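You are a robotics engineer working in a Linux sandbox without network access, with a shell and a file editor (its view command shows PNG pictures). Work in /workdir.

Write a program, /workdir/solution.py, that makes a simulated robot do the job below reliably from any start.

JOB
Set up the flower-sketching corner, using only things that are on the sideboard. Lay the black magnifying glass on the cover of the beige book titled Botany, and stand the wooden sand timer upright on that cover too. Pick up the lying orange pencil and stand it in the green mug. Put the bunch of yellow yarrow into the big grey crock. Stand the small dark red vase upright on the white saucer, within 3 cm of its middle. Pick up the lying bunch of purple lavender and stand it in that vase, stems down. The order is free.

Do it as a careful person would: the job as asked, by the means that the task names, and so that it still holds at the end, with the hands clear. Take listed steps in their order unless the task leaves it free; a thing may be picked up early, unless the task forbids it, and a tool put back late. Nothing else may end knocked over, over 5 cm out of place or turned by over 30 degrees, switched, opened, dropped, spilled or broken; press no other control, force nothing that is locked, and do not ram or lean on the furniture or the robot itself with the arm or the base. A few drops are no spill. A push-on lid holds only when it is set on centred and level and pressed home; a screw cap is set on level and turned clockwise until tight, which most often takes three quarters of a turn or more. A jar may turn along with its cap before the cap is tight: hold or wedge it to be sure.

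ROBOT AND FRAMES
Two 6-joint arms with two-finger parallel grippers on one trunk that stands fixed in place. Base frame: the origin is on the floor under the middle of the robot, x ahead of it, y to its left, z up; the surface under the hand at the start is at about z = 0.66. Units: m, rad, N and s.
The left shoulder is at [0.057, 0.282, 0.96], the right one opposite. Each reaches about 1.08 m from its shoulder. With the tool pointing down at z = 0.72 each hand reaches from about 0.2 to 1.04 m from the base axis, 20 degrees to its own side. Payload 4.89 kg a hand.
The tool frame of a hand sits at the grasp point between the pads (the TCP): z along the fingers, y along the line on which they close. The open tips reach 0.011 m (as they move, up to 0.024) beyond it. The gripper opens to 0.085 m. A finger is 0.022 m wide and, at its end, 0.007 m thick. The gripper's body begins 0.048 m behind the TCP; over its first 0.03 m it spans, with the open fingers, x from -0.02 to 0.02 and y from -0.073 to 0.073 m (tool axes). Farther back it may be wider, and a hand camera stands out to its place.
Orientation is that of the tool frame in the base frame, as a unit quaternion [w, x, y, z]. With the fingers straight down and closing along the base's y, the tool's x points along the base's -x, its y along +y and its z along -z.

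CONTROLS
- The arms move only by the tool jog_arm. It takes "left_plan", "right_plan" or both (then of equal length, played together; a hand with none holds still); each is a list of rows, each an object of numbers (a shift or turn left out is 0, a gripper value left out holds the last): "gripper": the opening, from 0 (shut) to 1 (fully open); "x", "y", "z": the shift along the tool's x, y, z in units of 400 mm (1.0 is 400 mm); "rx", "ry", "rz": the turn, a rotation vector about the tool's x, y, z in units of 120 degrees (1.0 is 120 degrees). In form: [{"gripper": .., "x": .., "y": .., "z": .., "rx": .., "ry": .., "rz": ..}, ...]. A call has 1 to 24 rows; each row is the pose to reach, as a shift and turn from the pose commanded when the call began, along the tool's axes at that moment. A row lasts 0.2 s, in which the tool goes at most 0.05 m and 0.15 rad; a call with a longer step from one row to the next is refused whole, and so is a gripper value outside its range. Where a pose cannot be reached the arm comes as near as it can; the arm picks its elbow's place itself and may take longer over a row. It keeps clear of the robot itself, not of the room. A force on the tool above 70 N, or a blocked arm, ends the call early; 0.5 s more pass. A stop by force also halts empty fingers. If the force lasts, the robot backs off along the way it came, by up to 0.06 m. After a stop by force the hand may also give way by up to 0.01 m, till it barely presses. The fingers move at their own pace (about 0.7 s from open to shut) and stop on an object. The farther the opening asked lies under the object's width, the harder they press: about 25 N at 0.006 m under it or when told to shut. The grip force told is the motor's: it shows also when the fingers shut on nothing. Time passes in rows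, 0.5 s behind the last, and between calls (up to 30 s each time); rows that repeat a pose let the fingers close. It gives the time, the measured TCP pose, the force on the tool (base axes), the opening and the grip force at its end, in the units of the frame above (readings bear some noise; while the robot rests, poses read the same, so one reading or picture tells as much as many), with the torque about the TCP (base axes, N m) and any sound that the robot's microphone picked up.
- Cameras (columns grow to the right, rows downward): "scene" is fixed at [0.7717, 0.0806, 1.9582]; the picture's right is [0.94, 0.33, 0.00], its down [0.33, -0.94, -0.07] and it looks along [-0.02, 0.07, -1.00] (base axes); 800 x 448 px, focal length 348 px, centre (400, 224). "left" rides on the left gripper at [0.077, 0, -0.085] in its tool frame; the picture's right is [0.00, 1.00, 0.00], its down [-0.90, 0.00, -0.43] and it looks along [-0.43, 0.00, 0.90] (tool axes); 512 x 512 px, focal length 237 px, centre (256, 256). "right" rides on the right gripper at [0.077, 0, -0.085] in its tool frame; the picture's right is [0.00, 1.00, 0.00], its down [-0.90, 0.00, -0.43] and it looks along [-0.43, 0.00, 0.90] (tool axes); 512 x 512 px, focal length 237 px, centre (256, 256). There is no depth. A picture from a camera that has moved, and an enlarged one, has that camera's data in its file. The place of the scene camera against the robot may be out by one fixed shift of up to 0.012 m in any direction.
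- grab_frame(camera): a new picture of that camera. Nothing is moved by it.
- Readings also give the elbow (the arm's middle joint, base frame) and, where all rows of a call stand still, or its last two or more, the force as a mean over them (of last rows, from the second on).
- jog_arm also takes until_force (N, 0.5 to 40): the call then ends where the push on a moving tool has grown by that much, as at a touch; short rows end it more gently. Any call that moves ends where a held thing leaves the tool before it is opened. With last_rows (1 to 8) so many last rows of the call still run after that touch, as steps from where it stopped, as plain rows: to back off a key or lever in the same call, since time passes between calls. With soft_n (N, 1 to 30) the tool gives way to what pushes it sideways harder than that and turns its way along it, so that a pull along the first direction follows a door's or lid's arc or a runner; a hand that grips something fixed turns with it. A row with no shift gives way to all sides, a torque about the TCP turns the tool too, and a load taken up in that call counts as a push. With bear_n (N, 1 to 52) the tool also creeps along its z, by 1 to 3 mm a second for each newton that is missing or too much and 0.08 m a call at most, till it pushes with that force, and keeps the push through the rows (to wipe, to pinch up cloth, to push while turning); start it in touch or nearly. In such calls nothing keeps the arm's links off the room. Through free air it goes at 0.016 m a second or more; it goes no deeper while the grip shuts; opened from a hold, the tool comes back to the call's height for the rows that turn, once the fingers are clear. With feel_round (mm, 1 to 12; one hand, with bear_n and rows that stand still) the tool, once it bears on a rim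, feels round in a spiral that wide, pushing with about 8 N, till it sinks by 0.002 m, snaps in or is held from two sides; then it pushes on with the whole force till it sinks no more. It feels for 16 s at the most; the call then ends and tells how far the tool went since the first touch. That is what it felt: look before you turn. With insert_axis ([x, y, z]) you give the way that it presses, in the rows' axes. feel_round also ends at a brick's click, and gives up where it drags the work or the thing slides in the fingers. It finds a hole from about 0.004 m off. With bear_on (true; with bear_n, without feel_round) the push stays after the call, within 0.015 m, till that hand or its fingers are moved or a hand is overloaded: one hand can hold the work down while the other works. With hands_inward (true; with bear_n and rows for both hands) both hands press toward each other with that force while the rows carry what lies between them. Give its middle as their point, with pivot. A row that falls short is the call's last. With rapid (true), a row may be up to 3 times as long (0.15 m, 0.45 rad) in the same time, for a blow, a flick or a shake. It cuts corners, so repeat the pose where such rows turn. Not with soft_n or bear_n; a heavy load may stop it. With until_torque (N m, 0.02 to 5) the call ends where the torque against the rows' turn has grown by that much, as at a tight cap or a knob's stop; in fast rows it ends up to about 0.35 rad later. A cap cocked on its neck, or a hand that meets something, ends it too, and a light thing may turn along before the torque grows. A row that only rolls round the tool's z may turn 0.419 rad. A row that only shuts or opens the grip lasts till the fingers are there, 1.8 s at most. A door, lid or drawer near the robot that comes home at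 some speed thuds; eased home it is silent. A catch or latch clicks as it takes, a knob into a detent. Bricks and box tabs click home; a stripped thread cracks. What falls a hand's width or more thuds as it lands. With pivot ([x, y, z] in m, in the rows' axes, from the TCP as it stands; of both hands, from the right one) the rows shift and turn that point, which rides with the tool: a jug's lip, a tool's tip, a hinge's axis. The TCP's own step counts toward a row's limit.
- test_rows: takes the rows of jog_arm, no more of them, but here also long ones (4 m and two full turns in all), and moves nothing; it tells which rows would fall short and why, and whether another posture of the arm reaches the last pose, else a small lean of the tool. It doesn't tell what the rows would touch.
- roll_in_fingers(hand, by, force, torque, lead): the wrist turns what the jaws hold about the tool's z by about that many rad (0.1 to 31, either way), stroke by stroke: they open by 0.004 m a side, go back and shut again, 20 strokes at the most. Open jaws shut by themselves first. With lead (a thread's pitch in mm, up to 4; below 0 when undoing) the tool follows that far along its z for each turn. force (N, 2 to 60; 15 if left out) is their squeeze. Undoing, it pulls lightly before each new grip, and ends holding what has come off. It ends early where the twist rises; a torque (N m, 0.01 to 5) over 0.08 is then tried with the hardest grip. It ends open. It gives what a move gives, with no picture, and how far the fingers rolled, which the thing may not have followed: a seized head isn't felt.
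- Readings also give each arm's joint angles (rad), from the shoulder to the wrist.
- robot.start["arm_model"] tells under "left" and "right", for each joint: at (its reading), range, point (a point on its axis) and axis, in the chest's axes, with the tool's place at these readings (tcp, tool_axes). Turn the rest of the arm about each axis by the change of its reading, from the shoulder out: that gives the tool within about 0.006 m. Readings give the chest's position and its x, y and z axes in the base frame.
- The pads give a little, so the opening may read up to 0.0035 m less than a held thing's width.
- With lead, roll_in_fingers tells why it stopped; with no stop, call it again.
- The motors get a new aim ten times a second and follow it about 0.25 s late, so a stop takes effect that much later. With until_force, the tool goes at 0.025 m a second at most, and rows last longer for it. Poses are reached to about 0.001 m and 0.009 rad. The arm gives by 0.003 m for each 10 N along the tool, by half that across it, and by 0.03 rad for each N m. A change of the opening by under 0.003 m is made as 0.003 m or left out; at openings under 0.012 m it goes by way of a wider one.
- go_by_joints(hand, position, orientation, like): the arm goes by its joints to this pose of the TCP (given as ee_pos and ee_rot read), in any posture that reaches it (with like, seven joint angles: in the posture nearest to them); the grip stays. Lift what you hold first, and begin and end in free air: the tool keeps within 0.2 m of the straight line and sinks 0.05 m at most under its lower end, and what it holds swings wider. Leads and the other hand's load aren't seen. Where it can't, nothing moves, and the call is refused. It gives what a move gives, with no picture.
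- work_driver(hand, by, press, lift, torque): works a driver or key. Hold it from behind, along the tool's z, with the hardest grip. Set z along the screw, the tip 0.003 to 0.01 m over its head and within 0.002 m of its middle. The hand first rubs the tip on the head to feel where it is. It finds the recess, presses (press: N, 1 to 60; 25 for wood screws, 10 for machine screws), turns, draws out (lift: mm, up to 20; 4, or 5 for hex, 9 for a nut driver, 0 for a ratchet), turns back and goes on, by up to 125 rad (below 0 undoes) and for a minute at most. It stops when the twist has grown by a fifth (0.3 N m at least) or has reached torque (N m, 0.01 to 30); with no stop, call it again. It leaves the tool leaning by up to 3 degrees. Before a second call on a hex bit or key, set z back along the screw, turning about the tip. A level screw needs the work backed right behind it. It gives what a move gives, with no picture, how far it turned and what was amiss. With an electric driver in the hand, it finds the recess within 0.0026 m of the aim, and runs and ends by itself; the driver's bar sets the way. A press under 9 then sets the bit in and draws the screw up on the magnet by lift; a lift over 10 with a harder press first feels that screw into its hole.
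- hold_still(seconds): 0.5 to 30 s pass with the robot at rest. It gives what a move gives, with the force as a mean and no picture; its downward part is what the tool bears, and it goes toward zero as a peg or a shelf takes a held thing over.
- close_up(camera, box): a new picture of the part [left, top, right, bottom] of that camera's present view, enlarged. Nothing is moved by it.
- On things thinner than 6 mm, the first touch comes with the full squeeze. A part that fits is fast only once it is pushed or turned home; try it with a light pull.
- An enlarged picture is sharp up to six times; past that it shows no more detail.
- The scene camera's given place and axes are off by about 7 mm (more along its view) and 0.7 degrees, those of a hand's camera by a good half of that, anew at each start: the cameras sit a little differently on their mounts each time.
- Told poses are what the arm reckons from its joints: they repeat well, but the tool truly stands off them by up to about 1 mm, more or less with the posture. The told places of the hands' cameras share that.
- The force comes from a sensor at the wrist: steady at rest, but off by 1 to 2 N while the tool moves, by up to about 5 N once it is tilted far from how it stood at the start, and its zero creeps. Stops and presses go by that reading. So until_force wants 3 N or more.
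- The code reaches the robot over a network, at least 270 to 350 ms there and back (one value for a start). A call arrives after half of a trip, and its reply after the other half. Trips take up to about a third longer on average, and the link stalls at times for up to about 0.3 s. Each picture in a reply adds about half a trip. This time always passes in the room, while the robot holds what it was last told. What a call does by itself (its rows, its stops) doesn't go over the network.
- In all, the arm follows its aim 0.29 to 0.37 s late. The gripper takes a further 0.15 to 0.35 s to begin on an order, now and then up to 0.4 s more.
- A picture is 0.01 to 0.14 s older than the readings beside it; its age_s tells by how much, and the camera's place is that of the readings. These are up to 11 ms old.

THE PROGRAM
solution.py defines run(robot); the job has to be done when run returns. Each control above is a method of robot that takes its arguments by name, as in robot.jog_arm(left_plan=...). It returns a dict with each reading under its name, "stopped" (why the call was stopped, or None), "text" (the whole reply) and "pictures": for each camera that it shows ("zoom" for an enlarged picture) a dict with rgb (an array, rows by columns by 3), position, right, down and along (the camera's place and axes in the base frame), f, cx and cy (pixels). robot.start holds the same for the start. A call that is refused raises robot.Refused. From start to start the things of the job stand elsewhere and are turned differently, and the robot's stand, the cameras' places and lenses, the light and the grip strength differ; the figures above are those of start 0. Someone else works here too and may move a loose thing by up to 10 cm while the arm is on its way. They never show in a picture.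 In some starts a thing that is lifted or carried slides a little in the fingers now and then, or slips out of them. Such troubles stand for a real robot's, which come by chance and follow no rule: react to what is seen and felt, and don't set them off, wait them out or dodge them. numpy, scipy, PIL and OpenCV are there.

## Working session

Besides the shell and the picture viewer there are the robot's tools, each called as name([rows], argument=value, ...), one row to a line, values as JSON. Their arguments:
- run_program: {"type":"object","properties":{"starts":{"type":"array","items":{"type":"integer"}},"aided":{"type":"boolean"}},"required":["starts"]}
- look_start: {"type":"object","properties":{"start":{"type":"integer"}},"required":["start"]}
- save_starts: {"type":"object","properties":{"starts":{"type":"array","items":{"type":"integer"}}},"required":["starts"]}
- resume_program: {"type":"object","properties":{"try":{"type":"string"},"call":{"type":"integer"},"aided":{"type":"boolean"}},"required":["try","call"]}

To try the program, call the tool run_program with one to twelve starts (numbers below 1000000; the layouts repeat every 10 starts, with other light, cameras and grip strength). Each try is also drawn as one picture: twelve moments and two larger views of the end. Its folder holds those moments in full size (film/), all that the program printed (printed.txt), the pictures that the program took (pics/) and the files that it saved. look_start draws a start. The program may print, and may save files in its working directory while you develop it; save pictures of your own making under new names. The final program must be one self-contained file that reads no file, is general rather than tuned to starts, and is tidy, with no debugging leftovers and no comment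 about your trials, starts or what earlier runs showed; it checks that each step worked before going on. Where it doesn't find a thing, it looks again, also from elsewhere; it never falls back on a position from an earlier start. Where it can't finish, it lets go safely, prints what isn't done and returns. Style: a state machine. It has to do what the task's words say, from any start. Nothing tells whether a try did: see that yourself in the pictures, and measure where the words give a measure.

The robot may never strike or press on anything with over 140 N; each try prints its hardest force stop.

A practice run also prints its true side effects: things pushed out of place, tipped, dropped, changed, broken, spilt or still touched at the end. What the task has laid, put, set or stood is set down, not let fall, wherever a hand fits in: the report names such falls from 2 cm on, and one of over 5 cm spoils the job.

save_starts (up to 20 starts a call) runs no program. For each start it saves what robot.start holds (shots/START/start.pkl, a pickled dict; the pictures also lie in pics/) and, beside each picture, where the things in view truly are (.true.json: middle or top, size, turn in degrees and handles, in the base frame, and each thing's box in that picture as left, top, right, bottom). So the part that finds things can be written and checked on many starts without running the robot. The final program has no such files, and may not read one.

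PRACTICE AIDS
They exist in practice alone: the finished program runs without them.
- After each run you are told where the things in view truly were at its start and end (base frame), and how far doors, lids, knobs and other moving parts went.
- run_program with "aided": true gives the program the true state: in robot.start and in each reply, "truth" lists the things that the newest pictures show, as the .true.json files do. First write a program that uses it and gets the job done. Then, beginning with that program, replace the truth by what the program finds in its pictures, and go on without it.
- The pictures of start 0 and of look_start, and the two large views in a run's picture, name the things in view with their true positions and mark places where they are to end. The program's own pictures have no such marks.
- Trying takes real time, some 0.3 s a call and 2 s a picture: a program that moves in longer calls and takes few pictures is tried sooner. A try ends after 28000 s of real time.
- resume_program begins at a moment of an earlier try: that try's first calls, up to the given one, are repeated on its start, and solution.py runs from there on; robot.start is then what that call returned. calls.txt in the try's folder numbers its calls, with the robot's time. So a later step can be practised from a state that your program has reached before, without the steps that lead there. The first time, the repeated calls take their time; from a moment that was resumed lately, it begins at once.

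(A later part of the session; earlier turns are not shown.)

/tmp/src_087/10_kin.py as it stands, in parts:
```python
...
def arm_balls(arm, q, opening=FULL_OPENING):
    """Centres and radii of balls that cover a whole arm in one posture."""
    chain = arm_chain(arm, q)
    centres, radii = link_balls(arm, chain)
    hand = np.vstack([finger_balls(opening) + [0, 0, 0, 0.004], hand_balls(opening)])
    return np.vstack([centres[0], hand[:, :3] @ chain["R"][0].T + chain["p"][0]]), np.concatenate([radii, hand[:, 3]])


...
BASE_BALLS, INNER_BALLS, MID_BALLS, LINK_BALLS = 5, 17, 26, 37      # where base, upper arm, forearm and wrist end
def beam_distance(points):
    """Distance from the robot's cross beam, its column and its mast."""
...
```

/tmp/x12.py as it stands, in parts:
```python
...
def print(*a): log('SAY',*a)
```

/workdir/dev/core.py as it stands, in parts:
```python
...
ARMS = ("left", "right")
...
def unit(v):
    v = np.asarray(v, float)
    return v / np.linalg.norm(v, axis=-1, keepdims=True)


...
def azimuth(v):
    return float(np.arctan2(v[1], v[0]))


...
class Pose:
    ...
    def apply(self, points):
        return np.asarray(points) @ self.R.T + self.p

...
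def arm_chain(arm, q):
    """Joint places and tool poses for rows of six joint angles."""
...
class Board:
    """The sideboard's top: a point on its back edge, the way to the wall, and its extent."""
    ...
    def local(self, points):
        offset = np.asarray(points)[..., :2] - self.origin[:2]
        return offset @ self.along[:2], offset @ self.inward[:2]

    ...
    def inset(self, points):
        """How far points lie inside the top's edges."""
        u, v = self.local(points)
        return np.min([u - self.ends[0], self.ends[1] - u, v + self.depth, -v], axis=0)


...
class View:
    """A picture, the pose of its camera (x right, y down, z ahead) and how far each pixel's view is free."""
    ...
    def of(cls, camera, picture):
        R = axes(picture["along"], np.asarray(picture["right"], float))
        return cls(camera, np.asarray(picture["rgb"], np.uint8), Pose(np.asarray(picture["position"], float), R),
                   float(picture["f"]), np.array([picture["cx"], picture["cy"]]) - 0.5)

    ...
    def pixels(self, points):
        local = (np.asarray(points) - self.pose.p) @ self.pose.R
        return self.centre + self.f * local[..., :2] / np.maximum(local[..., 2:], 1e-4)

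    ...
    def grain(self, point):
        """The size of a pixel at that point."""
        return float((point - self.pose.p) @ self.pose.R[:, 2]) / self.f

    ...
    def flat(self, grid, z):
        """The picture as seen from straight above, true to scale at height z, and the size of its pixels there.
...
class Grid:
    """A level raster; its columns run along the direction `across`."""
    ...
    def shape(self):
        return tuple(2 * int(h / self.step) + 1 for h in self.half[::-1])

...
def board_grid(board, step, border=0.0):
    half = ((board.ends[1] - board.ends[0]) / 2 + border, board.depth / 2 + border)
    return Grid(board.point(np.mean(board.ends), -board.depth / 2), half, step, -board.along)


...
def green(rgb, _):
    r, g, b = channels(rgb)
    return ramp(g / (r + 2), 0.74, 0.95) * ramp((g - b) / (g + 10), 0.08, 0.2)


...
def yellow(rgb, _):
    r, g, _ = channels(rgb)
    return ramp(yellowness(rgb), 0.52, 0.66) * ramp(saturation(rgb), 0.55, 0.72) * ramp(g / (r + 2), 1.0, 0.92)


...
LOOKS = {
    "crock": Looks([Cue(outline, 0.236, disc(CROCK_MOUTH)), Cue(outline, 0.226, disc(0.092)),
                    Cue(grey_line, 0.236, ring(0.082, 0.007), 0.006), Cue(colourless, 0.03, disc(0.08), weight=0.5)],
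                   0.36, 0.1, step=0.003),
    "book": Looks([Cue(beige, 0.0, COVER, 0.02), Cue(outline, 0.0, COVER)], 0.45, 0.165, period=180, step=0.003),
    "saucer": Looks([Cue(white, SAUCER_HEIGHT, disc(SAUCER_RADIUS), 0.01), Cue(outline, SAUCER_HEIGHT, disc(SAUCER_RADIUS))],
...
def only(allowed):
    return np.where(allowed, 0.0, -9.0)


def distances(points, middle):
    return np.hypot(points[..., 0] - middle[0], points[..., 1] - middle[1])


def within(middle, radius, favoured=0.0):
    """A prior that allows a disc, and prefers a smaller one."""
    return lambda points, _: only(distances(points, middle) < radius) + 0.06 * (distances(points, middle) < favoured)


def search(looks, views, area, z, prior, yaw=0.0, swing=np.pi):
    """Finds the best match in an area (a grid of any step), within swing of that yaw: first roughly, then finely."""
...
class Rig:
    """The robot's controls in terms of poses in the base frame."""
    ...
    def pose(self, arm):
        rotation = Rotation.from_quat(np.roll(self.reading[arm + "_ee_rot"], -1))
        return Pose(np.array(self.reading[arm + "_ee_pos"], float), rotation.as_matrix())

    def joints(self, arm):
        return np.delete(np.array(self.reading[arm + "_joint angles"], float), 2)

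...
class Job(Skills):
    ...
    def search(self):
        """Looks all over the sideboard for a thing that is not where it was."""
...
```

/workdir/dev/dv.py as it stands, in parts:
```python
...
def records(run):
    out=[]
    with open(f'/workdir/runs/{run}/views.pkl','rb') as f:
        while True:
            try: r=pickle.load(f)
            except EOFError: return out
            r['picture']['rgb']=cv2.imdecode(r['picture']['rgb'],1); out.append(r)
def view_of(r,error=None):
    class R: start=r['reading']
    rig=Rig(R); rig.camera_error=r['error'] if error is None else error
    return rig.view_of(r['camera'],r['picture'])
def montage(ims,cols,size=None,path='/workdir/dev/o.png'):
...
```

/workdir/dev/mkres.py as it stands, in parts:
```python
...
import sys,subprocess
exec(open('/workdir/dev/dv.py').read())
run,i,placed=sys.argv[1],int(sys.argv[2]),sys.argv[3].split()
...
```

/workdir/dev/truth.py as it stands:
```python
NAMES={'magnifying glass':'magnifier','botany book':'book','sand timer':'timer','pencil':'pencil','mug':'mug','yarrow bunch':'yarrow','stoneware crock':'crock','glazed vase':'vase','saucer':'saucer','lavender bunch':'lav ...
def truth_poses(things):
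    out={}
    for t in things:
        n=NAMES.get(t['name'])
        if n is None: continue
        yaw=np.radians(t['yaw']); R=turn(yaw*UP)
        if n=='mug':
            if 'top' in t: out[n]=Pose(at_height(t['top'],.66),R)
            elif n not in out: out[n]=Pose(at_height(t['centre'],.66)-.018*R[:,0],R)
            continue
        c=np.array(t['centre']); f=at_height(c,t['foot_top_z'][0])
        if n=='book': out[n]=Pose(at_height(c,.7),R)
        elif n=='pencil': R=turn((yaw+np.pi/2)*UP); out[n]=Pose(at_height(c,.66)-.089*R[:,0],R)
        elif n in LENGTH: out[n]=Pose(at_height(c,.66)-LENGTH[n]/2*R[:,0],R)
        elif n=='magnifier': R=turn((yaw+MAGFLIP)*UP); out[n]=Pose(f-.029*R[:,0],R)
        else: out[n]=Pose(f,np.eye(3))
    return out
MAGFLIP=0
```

View /tmp/m224.png

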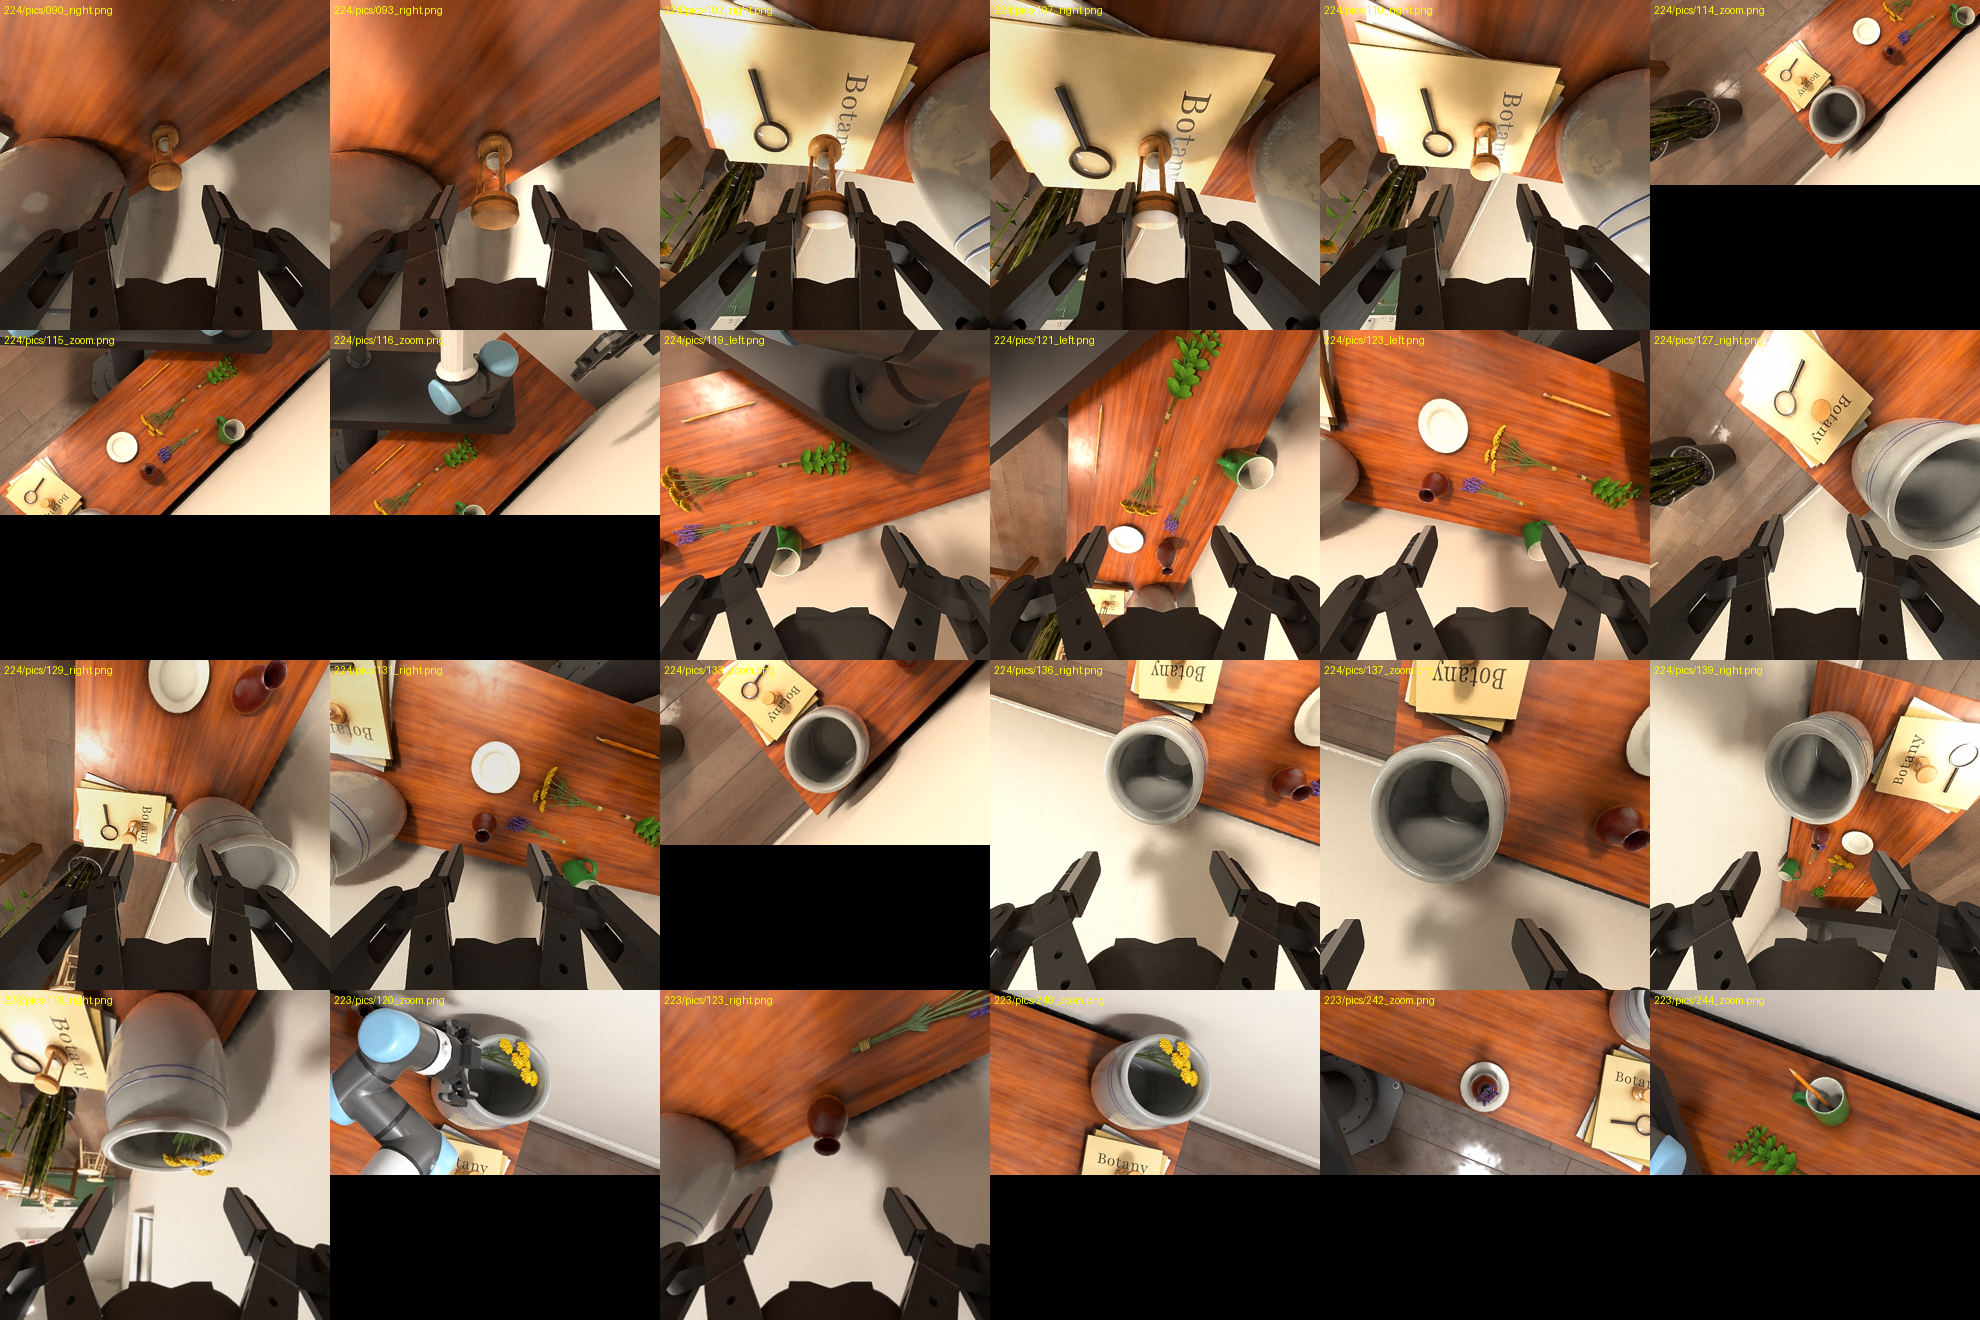

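View /workdir/runs/089_start215/film.png

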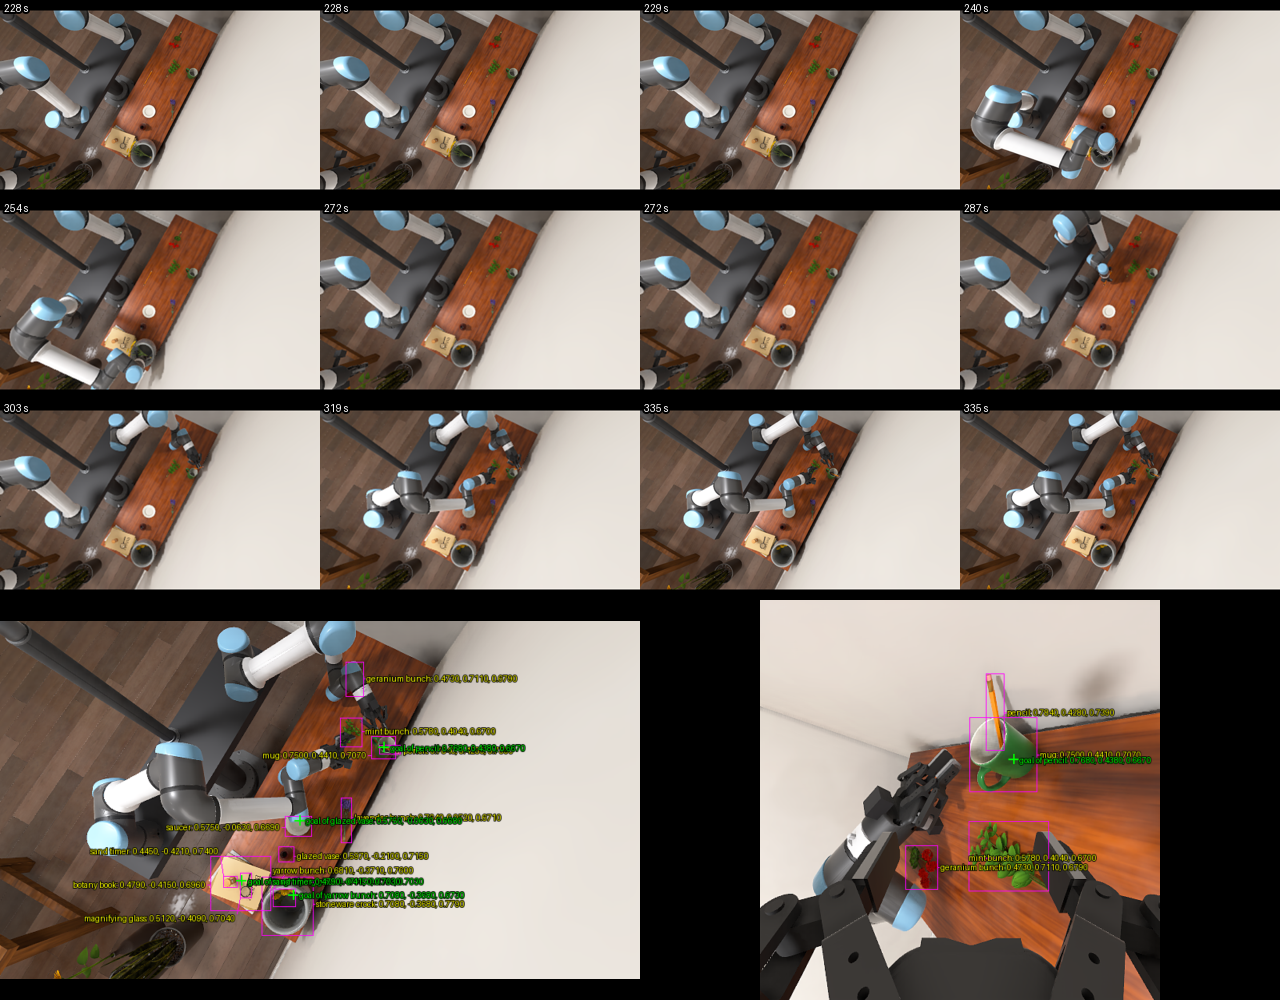

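```bash
cd /workdir; cat > /tmp/y5.py <<'E'
exec(open('/workdir/dev/dv.py').read())
from PIL import Image
d='/workdir/runs/090_start224/pics/'
def V(n):
    p=json.load(open(d+n+'.json')); p['rgb']=np.array(Image.open(d+n+'.png').convert('RGB'))
    v=View.of('x',p); v.free=np.full(v.rgb.shape[:2],100,np.float32); return v
mid=np.array([.4,.176,.66]); L=LOOKS['yarrow']; ims=[]
for n in ('115_zoom','119_left','121_left','123_left','131_right'):
    v=V(n); g=Grid(mid,(.03,.03),1)
    f=search(L,[v],g,.66,within(mid,.03))
    parts=[round(search(replace(L,cues=[c]),[v],Grid(f.pose.apply([.105,0,0]),(.006,.006),1),.66,within(f.pose.apply([.105,0,0]),.006),azimuth(f.pose.R[:,0]),0.03).fit,2) for c in L.cues]
    print(n,round(f.fit,2),round(np.degrees(azimuth(f.pose.R[:,0]))),parts)
    G=Grid(mid,(.12,.12),.001); rgb,_=v.flat(G,.672); ims+=[rgb,255*green(rgb,.001),255*yellow(rgb,.001)]
    print('   wood',np.median(rgb.reshape(-1,3),0))
montage(ims,6,(320,320))
r=records('089_start215')[18]
class Rb: start=r['reading']
rig=Rig(Rb); q=rig.joints('left'); print(q,rig.pose('left').p,r['reading']['left_elbow'])
c,rad=arm_balls('left',q,.008); b,cl=pickle.load(open('/workdir/runs/089_start215/scene.pkl','rb')); B=Board(**b)
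print(BASE_BALLS,INNER_BALLS,MID_BALLS,LINK_BALLS)
for k in range(BASE_BALLS,LINK_BALLS): print(k,c[k].round(3),rad[k],'table',round(c[k,2]-rad[k]-.66,3),'beam',round(float(beam_distance(c[k])-rad[k]),3),'v',round(float(B.local(c[k])[1]),2))
E
python3 /tmp/y5.py; sed -n '/^def link_balls/,$p' src/10_kin.py; grep -n "_BALLS" src/10_kin.py
```

```text
115_zoom 0.35 -48 [np.float64(0.32), np.float64(0.69), np.float64(0.43), np.float64(0.25)]
   wood [182.  86.  37.]
119_left 0.35 -47 [np.float64(0.32), np.float64(0.77), np.float64(0.4), np.float64(0.2)]
   wood [215. 112.  60.]
121_left 0.35 -47 [np.float64(0.36), np.float64(0.72), np.float64(0.38), np.float64(0.2)]
   wood [221. 114.  59.]
123_left 0.32 -48 [np.float64(0.34), np.float64(0.69), np.float64(0.33), np.float64(0.23)]
   wood [205.  98.  43.]
131_right 0.38 -49 [np.float64(0.36), np.float64(0.72), np.float64(0.45), np.float64(0.3)]
   wood [143.  72.  31.]
[-0.511  1.096  1.85   3.972  0.604 -0.466] [0.7671 0.4345 0.7843] [0.393, 0.5989, 1.1542]
def link_balls(arm, chain):
    """Centres and radii of balls that cover the links: first the upper arm and forearm, then the wrist."""
    inward, elbow, end, wrist = chain["inward"], chain["elbow"], chain["forearm_end"], chain["wrist"]
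    base, link, z = shoulder(arm) + 0 * elbow, chain["link"], chain["R"][:, :, 2]
    rods = [(base - 0.1 * UP, base + 0.02 * UP, 0.068, 3), (base + 0.06 * inward, base + 0.15 * inward, 0.066, 2),
            (base + 0.138 * inward, elbow + 0.138 * inward, 0.055, 8), (elbow, elbow + 0.15 * inward, 0.066, 4),
            (elbow, end, 0.046, 9), (end - 0.025 * inward, end + 0.13 * inward, 0.047, 4),
            (wrist - 0.125 * link, wrist, 0.047, 4), (wrist - 0.025 * z, wrist + 0.06 * z, 0.047, 3)]
    centres = [a + k * (b - a) for a, b, _, n in rods for k in np.linspace(0, 1, n)]
    return np.stack(centres, axis=1), np.concatenate([[r] * n for _, _, r, n in rods])


def arm_balls(arm, q, opening=FULL_OPENING):
    """Centres and radii of balls that cover a whole arm in one posture."""
    chain = arm_chain(arm, q)
    centres, radii = link_balls(arm, chain)
    hand = np.vstack([finger_balls(opening) + [0, 0, 0, 0.004], hand_balls(opening)])
    return np.vstack([centres[0], hand[:, :3] @ chain["R"][0].T + chain["p"][0]]), np.concatenate([radii, hand[:, 3]])


def blocked(eyes, targets, centres, radii):
    """For each line of sight, whether one of the balls lies on it."""
    eyes, targets = np.broadcast_arrays(np.atleast_2d(eyes), np.atleast_2d(targets))
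    line, offset = (targets - eyes)[:, None], centres - eyes[:, None]
    part = np.clip((offset * line).sum(axis=2) / (line ** 2).sum(axis=2), 0, 1)
    return (np.linalg.norm(offset - part[..., None] * line, axis=2) < radii).any(axis=1)


BASE_BALLS, INNER_BALLS, MID_BALLS, LINK_BALLS = 5, 17, 26, 37      # where base, upper arm, forearm and wrist end


def beam_distance(points):
    """Distance from the robot's cross beam, its column and its mast."""
    out = np.abs(points - [0.005, 0.0, 0.765]) - [0.148, 0.558, 0.035]
    beam = np.linalg.norm(np.maximum(out, 0), axis=-1) + np.minimum(out.max(axis=-1), 0)
    column = np.maximum(np.hypot(points[..., 0], points[..., 1]) - 0.12, points[..., 2] - 0.76)
    return np.minimum(np.minimum(beam, column), np.hypot(points[..., 0] + 0.1, points[..., 1]) - 0.035)


122:BASE_BALLS, INNER_BALLS, MID_BALLS, LINK_BALLS = 5, 17, 26, 37      # where base, upper arm, forearm and wrist endTraceback (most recent call last):
  File "/tmp/y5.py", line 19, in <module>
    c,rad=arm_balls('left',q,.008); b,cl=pickle.load(open('/workdir/runs/089_start215/scene.pkl','rb')); B=Board(**b)
                                                     ~~~~^^^^^^^^^^^^^^^^^^^^^^^^^^^^^^^^^^^^^^^^^^^^^
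FileNotFoundError: [Errno 2] No such file or directory: '/workdir/runs/089_start215/scene.pkl'
```

View /workdir/dev/o.png

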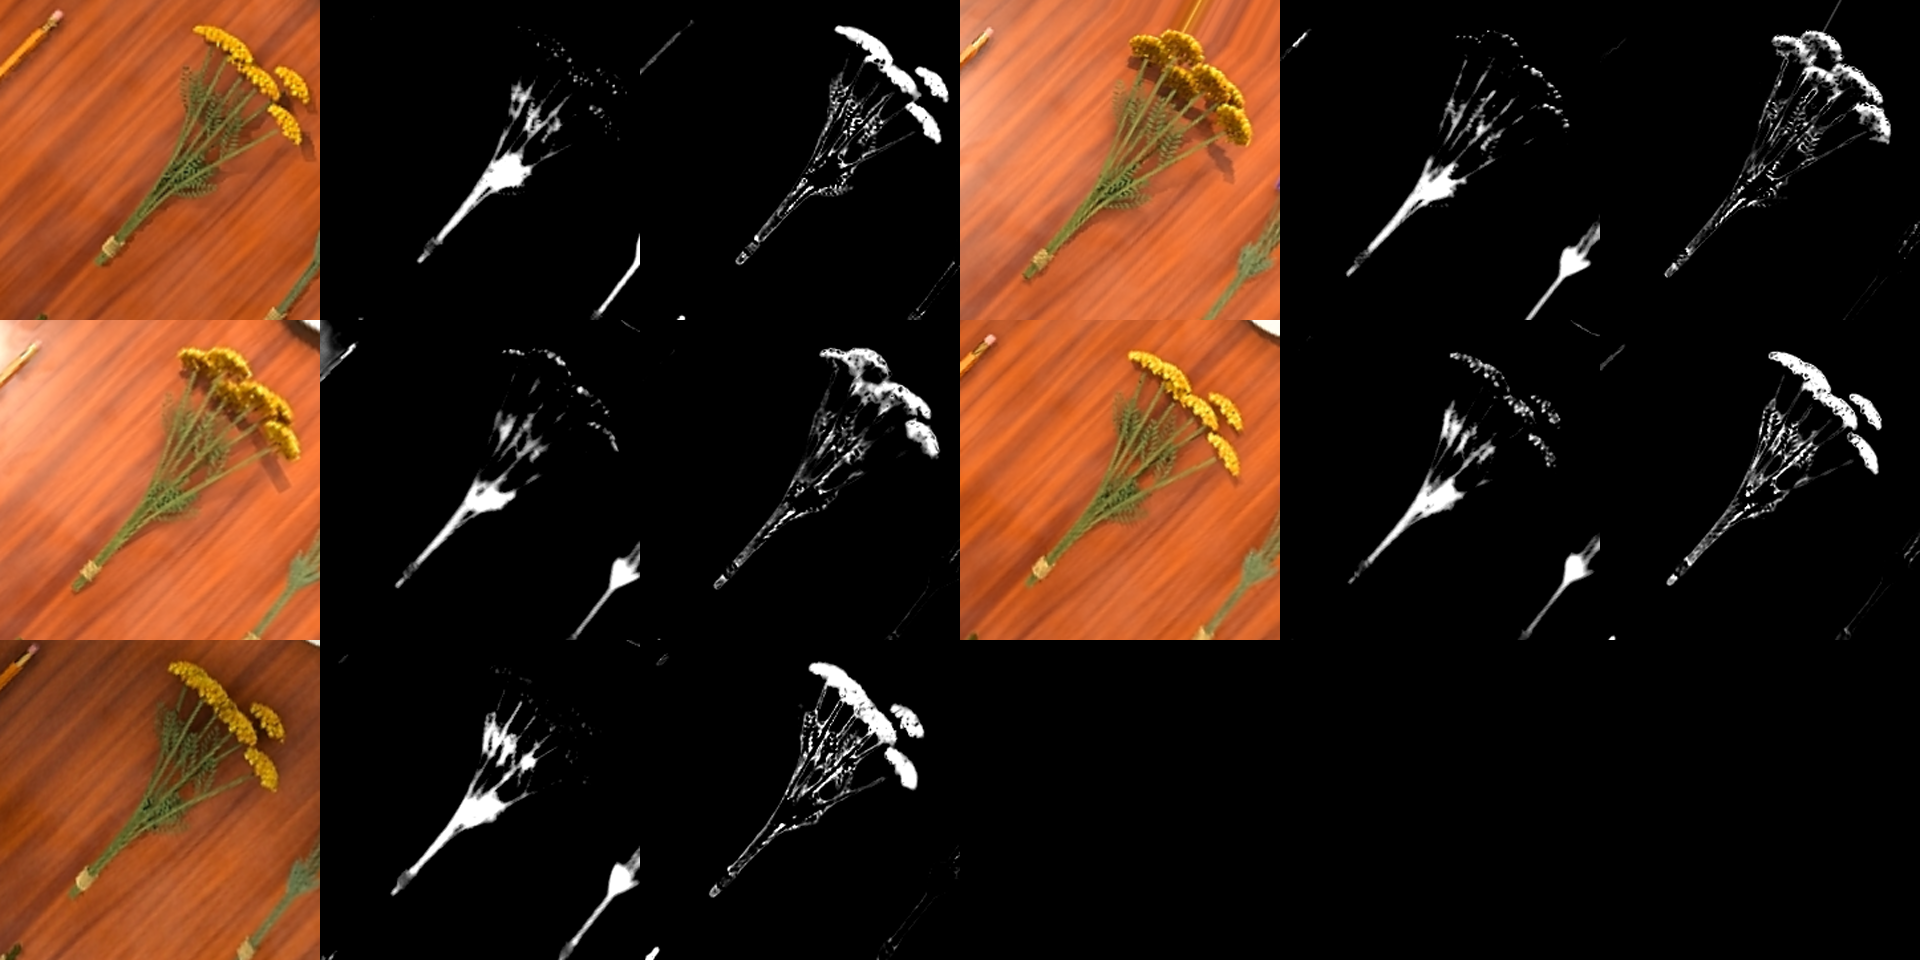

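```bash
cd /workdir; cat > /tmp/y6.py <<'E'
exec(open('/workdir/dev/dv.py').read())
import os
from multiprocessing import Pool
def one(run):
    R=records(run); n=[k for k,r in enumerate(R) if r['state']!='survey'][0]; err=R[n]['error']
    views=[view_of(r,err) for r in R[:n]]; b,cl=pickle.load(open(f'/workdir/runs/{run}/scene.pkl','rb')); B=Board(**b); out=[]
    for name in ('yarrow','lavender'):
      L=LOOKS[name]
      for vs in (views,views[-4:]):
        f=search(L,vs,board_grid(B,1),.66,lambda p,_:only(B.inset(p)>-.01)); m=f.pose.apply([.105,0,0])
        g=search(L,vs,board_grid(B,1),.66,lambda p,_:only((B.inset(p)>-.01)&(distances(p,m)>.12)))
        out.append(f'{name[0]} {f.fit:.2f} false {g.fit:.2f}/{g.visible:.2f}')
    return run+' '+' | '.join(out)
if __name__=='__main__':
    cv2.setNumThreads(1)
    with Pool(min(os.cpu_count(),12)) as p:
        for x in p.imap(one,sorted(os.path.basename(p) for p in glob.glob('/workdir/runs/084_*'))): print(x)
E
timeout 150 python3 /tmp/y6.py
```

```text
084_start150 y 0.44 false 0.27/1.00 | y 0.45 false 0.32/1.00 | l 0.62 false 0.36/1.00 | l 0.67 false 0.36/1.00
084_start151 y 0.42 false 0.26/1.00 | y 0.44 false 0.28/1.00 | l 0.59 false 0.32/1.00 | l 0.62 false 0.35/1.00
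084_start152 y 0.44 false 0.24/1.00 | y 0.48 false 0.29/1.00 | l 0.61 false 0.30/1.00 | l 0.65 false 0.31/1.00
084_start153 y 0.46 false 0.27/1.00 | y 0.48 false 0.31/1.00 | l 0.63 false 0.30/1.00 | l 0.68 false 0.30/1.00
084_start154 y 0.43 false 0.26/1.00 | y 0.43 false 0.28/1.00 | l 0.61 false 0.29/1.00 | l 0.66 false 0.31/1.00
084_start155 y 0.45 false 0.31/1.00 | y 0.46 false 0.31/1.00 | l 0.60 false 0.31/1.00 | l 0.64 false 0.32/1.00
084_start156 y 0.45 false 0.25/0.99 | y 0.46 false 0.29/1.00 | l 0.62 false 0.33/1.00 | l 0.65 false 0.36/1.00
084_start157 y 0.46 false 0.26/1.00 | y 0.48 false 0.29/1.00 | l 0.60 false 0.30/1.00 | l 0.63 false 0.31/1.00
084_start158 y 0.48 false 0.30/1.00 | y 0.49 false 0.32/1.00 | l 0.64 false 0.30/1.00 | l 0.68 false 0.31/1.00
084_start159 y 0.41 false 0.25/1.00 | y 0.40 false 0.26/1.00 | l 0.56 false 0.33/1.00 | l 0.61 false 0.37/1.00
084_start168 y 0.41 false 0.24/1.00 | y 0.40 false 0.26/1.00 | l 0.60 false 0.30/1.00 | l 0.62 false 0.32/1.00
084_start178 y 0.43 false 0.25/1.00 | y 0.41 false 0.28/1.00 | l 0.60 false 0.30/1.00 | l 0.63 false 0.32/1.00
```

```bash
cd /workdir; cat > /tmp/y7.py <<'E'
exec(open('/workdir/dev/dv.py').read())
import os
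for run in sorted(os.path.basename(p) for p in glob.glob('/workdir/runs/084_*'))+['089_start215','079_start125','075_start65']:
  for r in records(run):
    if r['state']=='set_down' and r['name'] in('pencil','lavender') and r['arm'] in r['holding'] and (r['camera']!='scene' or r['picture']['f']<600):
        class Rb: start=r['reading']
        rig=Rig(Rb); a=r['arm']; q=rig.joints(a); c,rad=arm_balls(a,q,.008); c,rad=c[:LINK_BALLS],rad[:LINK_BALLS]
        h=c[:,2]-rad-.66; k=BASE_BALLS+np.argmin(h[BASE_BALLS:]); bm=(beam_distance(c)-rad)[BASE_BALLS:]
        print(run,r['name'],a,q.round(2),'lowest',k,c[k].round(3),h[k].round(3),'beam',bm.min().round(3),'ymax',(c[:,1]+rad).max().round(2)); 
E
python3 /tmp/y7.py | uniq -w 25
```

```text
084_start150 lavender left [ 0.35  0.99  2.04  4.22  0.64 -0.29] lowest 30 [0.381 0.161 0.78 ] 0.073 beam 0.105 ymax 0.49
084_start150 pencil left [-0.25  0.53  2.38  2.42  2.6   2.13] lowest 36 [0.448 0.433 0.87 ] 0.163 beam 0.105 ymax 0.57
084_start151 lavender left [ 0.49  1.02  1.99  4.36  1.03 -0.11] lowest 30 [0.354 0.109 0.768] 0.061 beam 0.105 ymax 0.49
084_start151 pencil right [ 0.91  1.3   1.2   3.77  1.44 -0.04] lowest 30 [0.345 0.165 0.735] 0.028 beam 0.105 ymax 0.29
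084_start152 lavender left [ 0.22  1.    2.13  4.39  0.77 -0.27] lowest 30 [0.375 0.214 0.774] 0.067 beam 0.105 ymax 0.49
084_start152 pencil left [0.22 1.07 2.08 4.18 2.51 0.45] lowest 30 [0.38  0.209 0.751] 0.044 beam 0.105 ymax 0.49
084_start153 lavender right [-0.21  0.52  2.03  1.64  0.59 -2.54] lowest 36 [ 0.553 -0.337  0.903] 0.196 beam 0.105 ymax -0.21
084_start153 pencil left [ 0.22  0.75  1.8   1.41  2.34 -0.31] lowest 36 [0.539 0.217 0.835] 0.128 beam 0.105 ymax 0.49
084_start154 lavender left [ 0.2   0.85  2.25  4.13  0.8  -0.4 ] lowest 30 [0.352 0.224 0.829] 0.122 beam 0.105 ymax 0.49
084_start154 pencil right [1.02 1.31 1.13 3.68 1.8  0.09] lowest 30 [0.286 0.209 0.748] 0.041 beam 0.086 ymax 0.33
084_start155 lavender left [ 0.31  1.02  1.97  4.28  0.87 -0.23] lowest 30 [0.412 0.166 0.77 ] 0.063 beam 0.105 ymax 0.49
084_start155 pencil left [-0.51  1.09  1.85  3.96  0.61 -0.46] lowest 30 [0.512 0.519 0.753] 0.046 beam 0.105 ymax 0.71
084_start156 lavender right [ 0.04  0.66  1.74  1.5   0.59 -2.58] lowest 36 [ 0.616 -0.215  0.911] 0.204 beam 0.105 ymax -0.17
084_start156 pencil left [0.18 0.45 2.37 2.15 2.48 2.35] lowest 36 [0.402 0.268 0.881] 0.174 beam 0.105 ymax 0.49
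084_start157 lavender right [-0.08  0.54  1.97  1.5   0.68 -2.7 ] lowest 36 [ 0.543 -0.277  0.902] 0.195 beam 0.105 ymax -0.2
084_start157 pencil left [0.22 0.63 2.08 1.76 2.57 2.6 ] lowest 36 [0.478 0.239 0.849] 0.142 beam 0.105 ymax 0.49
084_start158 pencil right [ 0.94  1.4   0.96  3.6   1.22 -0.12] lowest 30 [0.362 0.214 0.735] 0.028 beam 0.105 ymax 0.35
084_start159 lavender left [ 0.29  0.74  2.06  3.54  0.76 -0.69] lowest 30 [0.402 0.177 0.886] 0.179 beam 0.105 ymax 0.49
084_start159 pencil right [ 0.98  1.31  1.16  3.73  1.25 -0.1 ] lowest 30 [0.311 0.19  0.737] 0.03 beam 0.105 ymax 0.32
084_start168 pencil right [ 0.94  1.41  0.93  3.6   1.22 -0.11] lowest 30 [0.359 0.219 0.73 ] 0.023 beam 0.105 ymax 0.35
084_start178 pencil right [ 0.94  1.4   0.95  3.6   1.22 -0.11] lowest 30 [0.356 0.217 0.733] 0.026 beam 0.105 ymax 0.35
089_start215 pencil left [-0.51  1.1   1.85  3.97  0.6  -0.47] lowest 30 [0.51  0.519 0.748] 0.041 beam 0.105 ymax 0.71
079_start125 lavender left [ 0.3   1.05  1.96  4.33  0.85 -0.2 ] lowest 30 [0.415 0.168 0.759] 0.052 beam 0.105 ymax 0.49
079_start125 pencil left [-0.52  1.1   1.84  3.96  0.6  -0.46] lowest 30 [0.512 0.523 0.749] 0.042 beam 0.105 ymax 0.71
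075_start65 lavender left [ 0.31  1.03  1.96  4.3   0.85 -0.16] lowest 30 [0.418 0.165 0.768] 0.061 beam 0.105 ymax 0.49
075_start65 pencil left [-0.52  1.1   1.84  3.97  0.6  -0.46] lowest 30 [0.512 0.522 0.747] 0.04 beam 0.105 ymax 0.71
```

```bash
cd /workdir; grep -B7 -A3 leant runs/086_start66/log.txt | grep -v "see " | cut -c1-200; cat > /tmp/y8.py <<'E'
exec(open('/workdir/dev/dv.py').read())
ims=[]
for run in ('089_start215','079_start125'):
  R=records(run)
  for r in R:
    if r['state']=='set_down' and r['name']=='pencil' and r['arm'] in r['holding']:
        class Rb: start=r['reading']
        rig=Rig(Rb); v=view_of(r); c,rad=arm_balls('left',rig.joints('left'),.008); im=v.rgb.copy()
        ims.append(im[60:460,0:400].copy())
        for k in range(17,len(c)): cv2.circle(im,tuple(map(int,v.pixels(c[k]))),int(rad[k]/v.grain(c[k])),(0,255,255),1)
        ims.append(im[60:460,0:400]); 
        print(run,r['camera'],[(k,c[k].round(3).tolist()) for k in (17,21,25,26,29,30,33,36)],r['reading']['left_ft_force'])
        break
montage(ims[:3],3,(640,640))
E
python3 /tmp/y8.py
```

```text
 382.0 GRASP tipped vase call 174
 390.5     grip r 0.0: 66.5/29.1
 394.1     holds (True, 0.0665, 28.8)
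 394.1 CARRY tipped vase call 181
 394.1 PUT_BACK tipped vase call 181
 403.6    ODD 184 jog_arm ['the right forearm leant on something, up to 80 ', 'hardest press of base, trunk or arm so far: 79 ', 'stops so far: ', 'stopped in row 16 (right hand): the arm was blocked 
 408.5     holds (True, 0.0665, 29.1)
 408.5    ODD 185 jog_arm ['the right forearm leant on something, up to 79 ', 'hardest press of base, trunk or arm so far: 79 ', 'stops so far: ', 'stopped in row 7 (right hand): the arm was blocked (
 411.6     holds (True, 0.0665, 28.7)
 411.6     lower (np.float64(0.0322), array([-0.3, -1.6,  0.3]), 0.0665, 28.7)
 411.6    ODD 186 jog_arm ['hardest press of base, trunk or arm so far: 79 ', 'stops so far: ']
089_start215 right [(17, [0.39, 0.605, 1.154]), (21, [0.423, 0.623, 0.962]), (25, [0.456, 0.642, 0.77]), (26, [0.444, 0.664, 0.77]), (29, [0.52, 0.529, 0.77]), (30, [0.51, 0.519, 0.748]), (33, [0.567, 0.551, 0.855]), (36, [0.616, 0.522, 0.838])] [-2.2, 2.2, 3.3]
079_start125 right [(17, [0.389, 0.607, 1.154]), (21, [0.423, 0.626, 0.962]), (25, [0.457, 0.646, 0.77]), (26, [0.445, 0.668, 0.77]), (29, [0.521, 0.533, 0.77]), (30, [0.512, 0.523, 0.749]), (33, [0.568, 0.555, 0.856]), (36, [0.618, 0.526, 0.838])] [-1.2, 2.5, -1.1]
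```

View /workdir/dev/o.png

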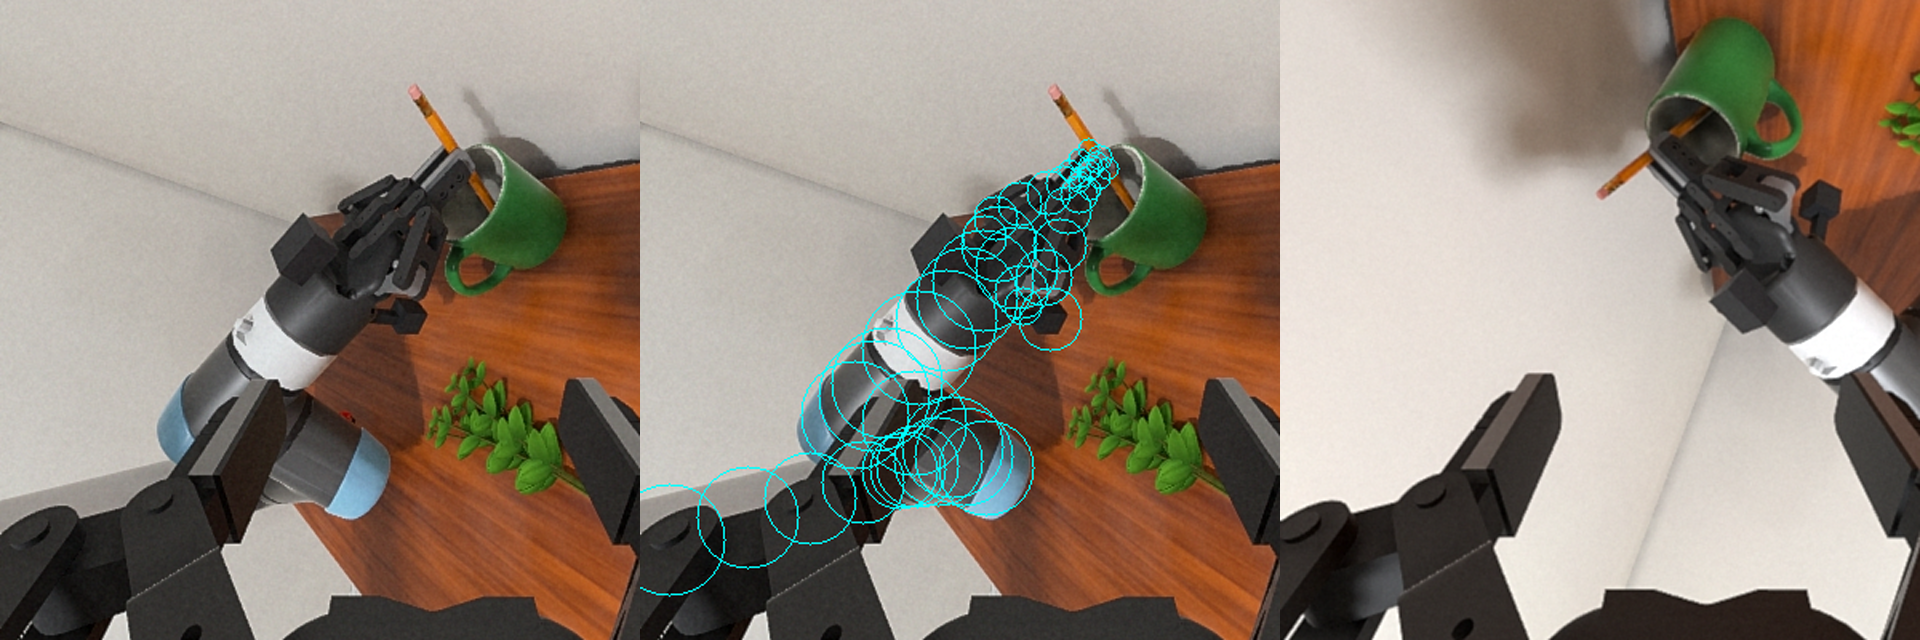

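```bash
cd /workdir; cat > /tmp/y9.py <<'E'
exec(open('/workdir/dev/dv.py').read())
import os
for run in sorted(os.path.basename(p) for p in glob.glob('/workdir/runs/084_*'))+['089_start215','086_start66']:
  best=None
  for i,r in enumerate(records(run)):
    class Rb: start=r['reading']
    rig=Rig(Rb)
    for a in ARMS:
        ch=arm_chain(a,rig.joints(a)); e=ch['forearm_end'][0]; d=unit(e-ch['elbow'][0])
        if best is None or e[2]<best[0]: best=(e[2],e.round(3),d.round(2),a,r['state'],r['name'],r['reading']['time_s'],rig.joints(a).round(2))
  print(run,best[1:])
E
python3 /tmp/y9.py; tail -25 runs/086_start66/log.txt | grep -v "see " | cut -c1-160; grep -c . runs/086_start66/calls.txt; ls runs/086_start66/film
```

```text
084_start150 (array([0.435, 0.284, 0.803]), array([ 0.1 , -0.04, -0.99]), 'left', 'set_down', 'lavender', 327.9, array([ 0.35,  0.99,  2.04,  4.22,  0.64, -0.29]))
084_start151 (array([0.456, 0.088, 0.759]), array([ 0.37,  0.47, -0.8 ]), 'right', 'set_down', 'pencil', 459.0, array([ 0.91,  1.3 ,  1.2 ,  3.77,  1.44, -0.04]))
084_start152 (array([0.422, 0.337, 0.773]), array([-0.,  0., -1.]), 'left', 'set_down', 'pencil', 427.2, array([0.22, 1.07, 2.08, 4.18, 2.51, 0.45]))
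084_start153 (array([ 0.539, -0.146,  0.892]), array([ 0.48,  0.27, -0.84]), 'right', 'grasp', 'yarrow', 178.3, array([0.52, 0.91, 1.65, 2.36, 0.9 , 1.26]))
084_start154 (array([0.404, 0.147, 0.771]), array([ 0.34,  0.55, -0.76]), 'right', 'set_down', 'pencil', 400.7, array([1.02, 1.31, 1.13, 3.68, 1.8 , 0.09]))
084_start155 (array([0.458, 0.643, 0.774]), array([ 0.18,  0.1 , -0.98]), 'left', 'set_down', 'pencil', 420.0, array([-0.51,  1.09,  1.85,  3.96,  0.61, -0.46]))
084_start156 (array([ 0.49 , -0.078,  0.879]), array([ 0.41,  0.33, -0.85]), 'right', 'grasp', 'yarrow', 176.8, array([0.67, 0.94, 1.65, 2.51, 0.87, 1.46]))
084_start157 (array([ 0.537, -0.148,  0.891]), array([ 0.47,  0.27, -0.84]), 'right', 'grasp', 'yarrow', 173.6, array([0.52, 0.91, 1.66, 2.39, 0.89, 1.3 ]))
084_start158 (array([0.474, 0.141, 0.759]), array([ 0.42,  0.57, -0.7 ]), 'right', 'set_down', 'pencil', 726.0, array([ 0.94,  1.4 ,  0.96,  3.6 ,  1.22, -0.12]))
084_start159 (array([0.426, 0.121, 0.761]), array([ 0.35,  0.51, -0.79]), 'right', 'set_down', 'pencil', 470.4, array([ 0.98,  1.31,  1.16,  3.73,  1.25, -0.1 ]))
084_start168 (array([0.472, 0.146, 0.754]), array([ 0.42,  0.58, -0.7 ]), 'right', 'set_down', 'pencil', 647.8, array([ 0.94,  1.41,  0.93,  3.6 ,  1.22, -0.11]))
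084_start178 (array([0.469, 0.145, 0.757]), array([ 0.42,  0.58, -0.7 ]), 'right', 'set_down', 'pencil', 618.6, array([ 0.94,  1.4 ,  0.95,  3.6 ,  1.22, -0.11]))
089_start215 (array([0.456, 0.642, 0.77 ]), array([ 0.17,  0.1 , -0.98]), 'left', 'set_down', 'pencil', 329.5, array([-0.51,  1.1 ,  1.85,  3.97,  0.6 , -0.47]))
086_start66 (array([ 0.67 , -0.147,  0.844]), array([ 0.64,  0.29, -0.71]), 'right', 'grasp', 'tipped vase', 326.0, array([0.42, 1.18, 1.18, 2.85, 1.2 , 2.55]))
 363.6 CHOOSE tipped vase call 167
 363.6   plan tipped vase right flip 1.0 cost 2.6 lean 35 side 1.0 down [0.6492 0.0613 0.703 ] cpu 3.2
 363.6 APPROACH tipped vase call 167
 382.0 GRASP tipped vase call 174
 390.5     grip r 0.0: 66.5/29.1
 394.1     holds (True, 0.0665, 28.8)
 394.1 CARRY tipped vase call 181
 394.1 PUT_BACK tipped vase call 181
 403.6    ODD 184 jog_arm ['the right forearm leant on something, up to 80 ', 'hardest press of base, trunk or arm so far: 79 ', 'stops so far: ', 'stopped in r
 408.5     holds (True, 0.0665, 29.1)
 408.5    ODD 185 jog_arm ['the right forearm leant on something, up to 79 ', 'hardest press of base, trunk or arm so far: 79 ', 'stops so far: ', 'stopped in r
 411.6     holds (True, 0.0665, 28.7)
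 411.6     lower (np.float64(0.0322), array([-0.3, -1.6,  0.3]), 0.0665, 28.7)
 411.6    ODD 186 jog_arm ['hardest press of base, trunk or arm so far: 79 ', 'stops so far: ']
 413.2     grip r 84.5: 84.7/0.1
 413.2    ODD 187 jog_arm ['hardest press of base, trunk or arm so far: 79 ', 'stops so far: ']
 415.8    ODD 188 jog_arm ['hardest press of base, trunk or arm so far: 79 ', 'stops so far: ']
 417.4    ODD 189 jog_arm ['hardest press of base, trunk or arm so far: 79 ', 'stops so far: ']
 423.1 SAY Not done: the sand timer stands on the book
 423.1 SAY Not done: the vase stands on the saucer
189
00_0s.png
01_25s.png
02_45s.png
03_103s.png
04_127s.png
05_158s.png
06_190s.png
07_231s.png
08_266s.png
09_303s.png
10_364s.png
11_423s.png
```

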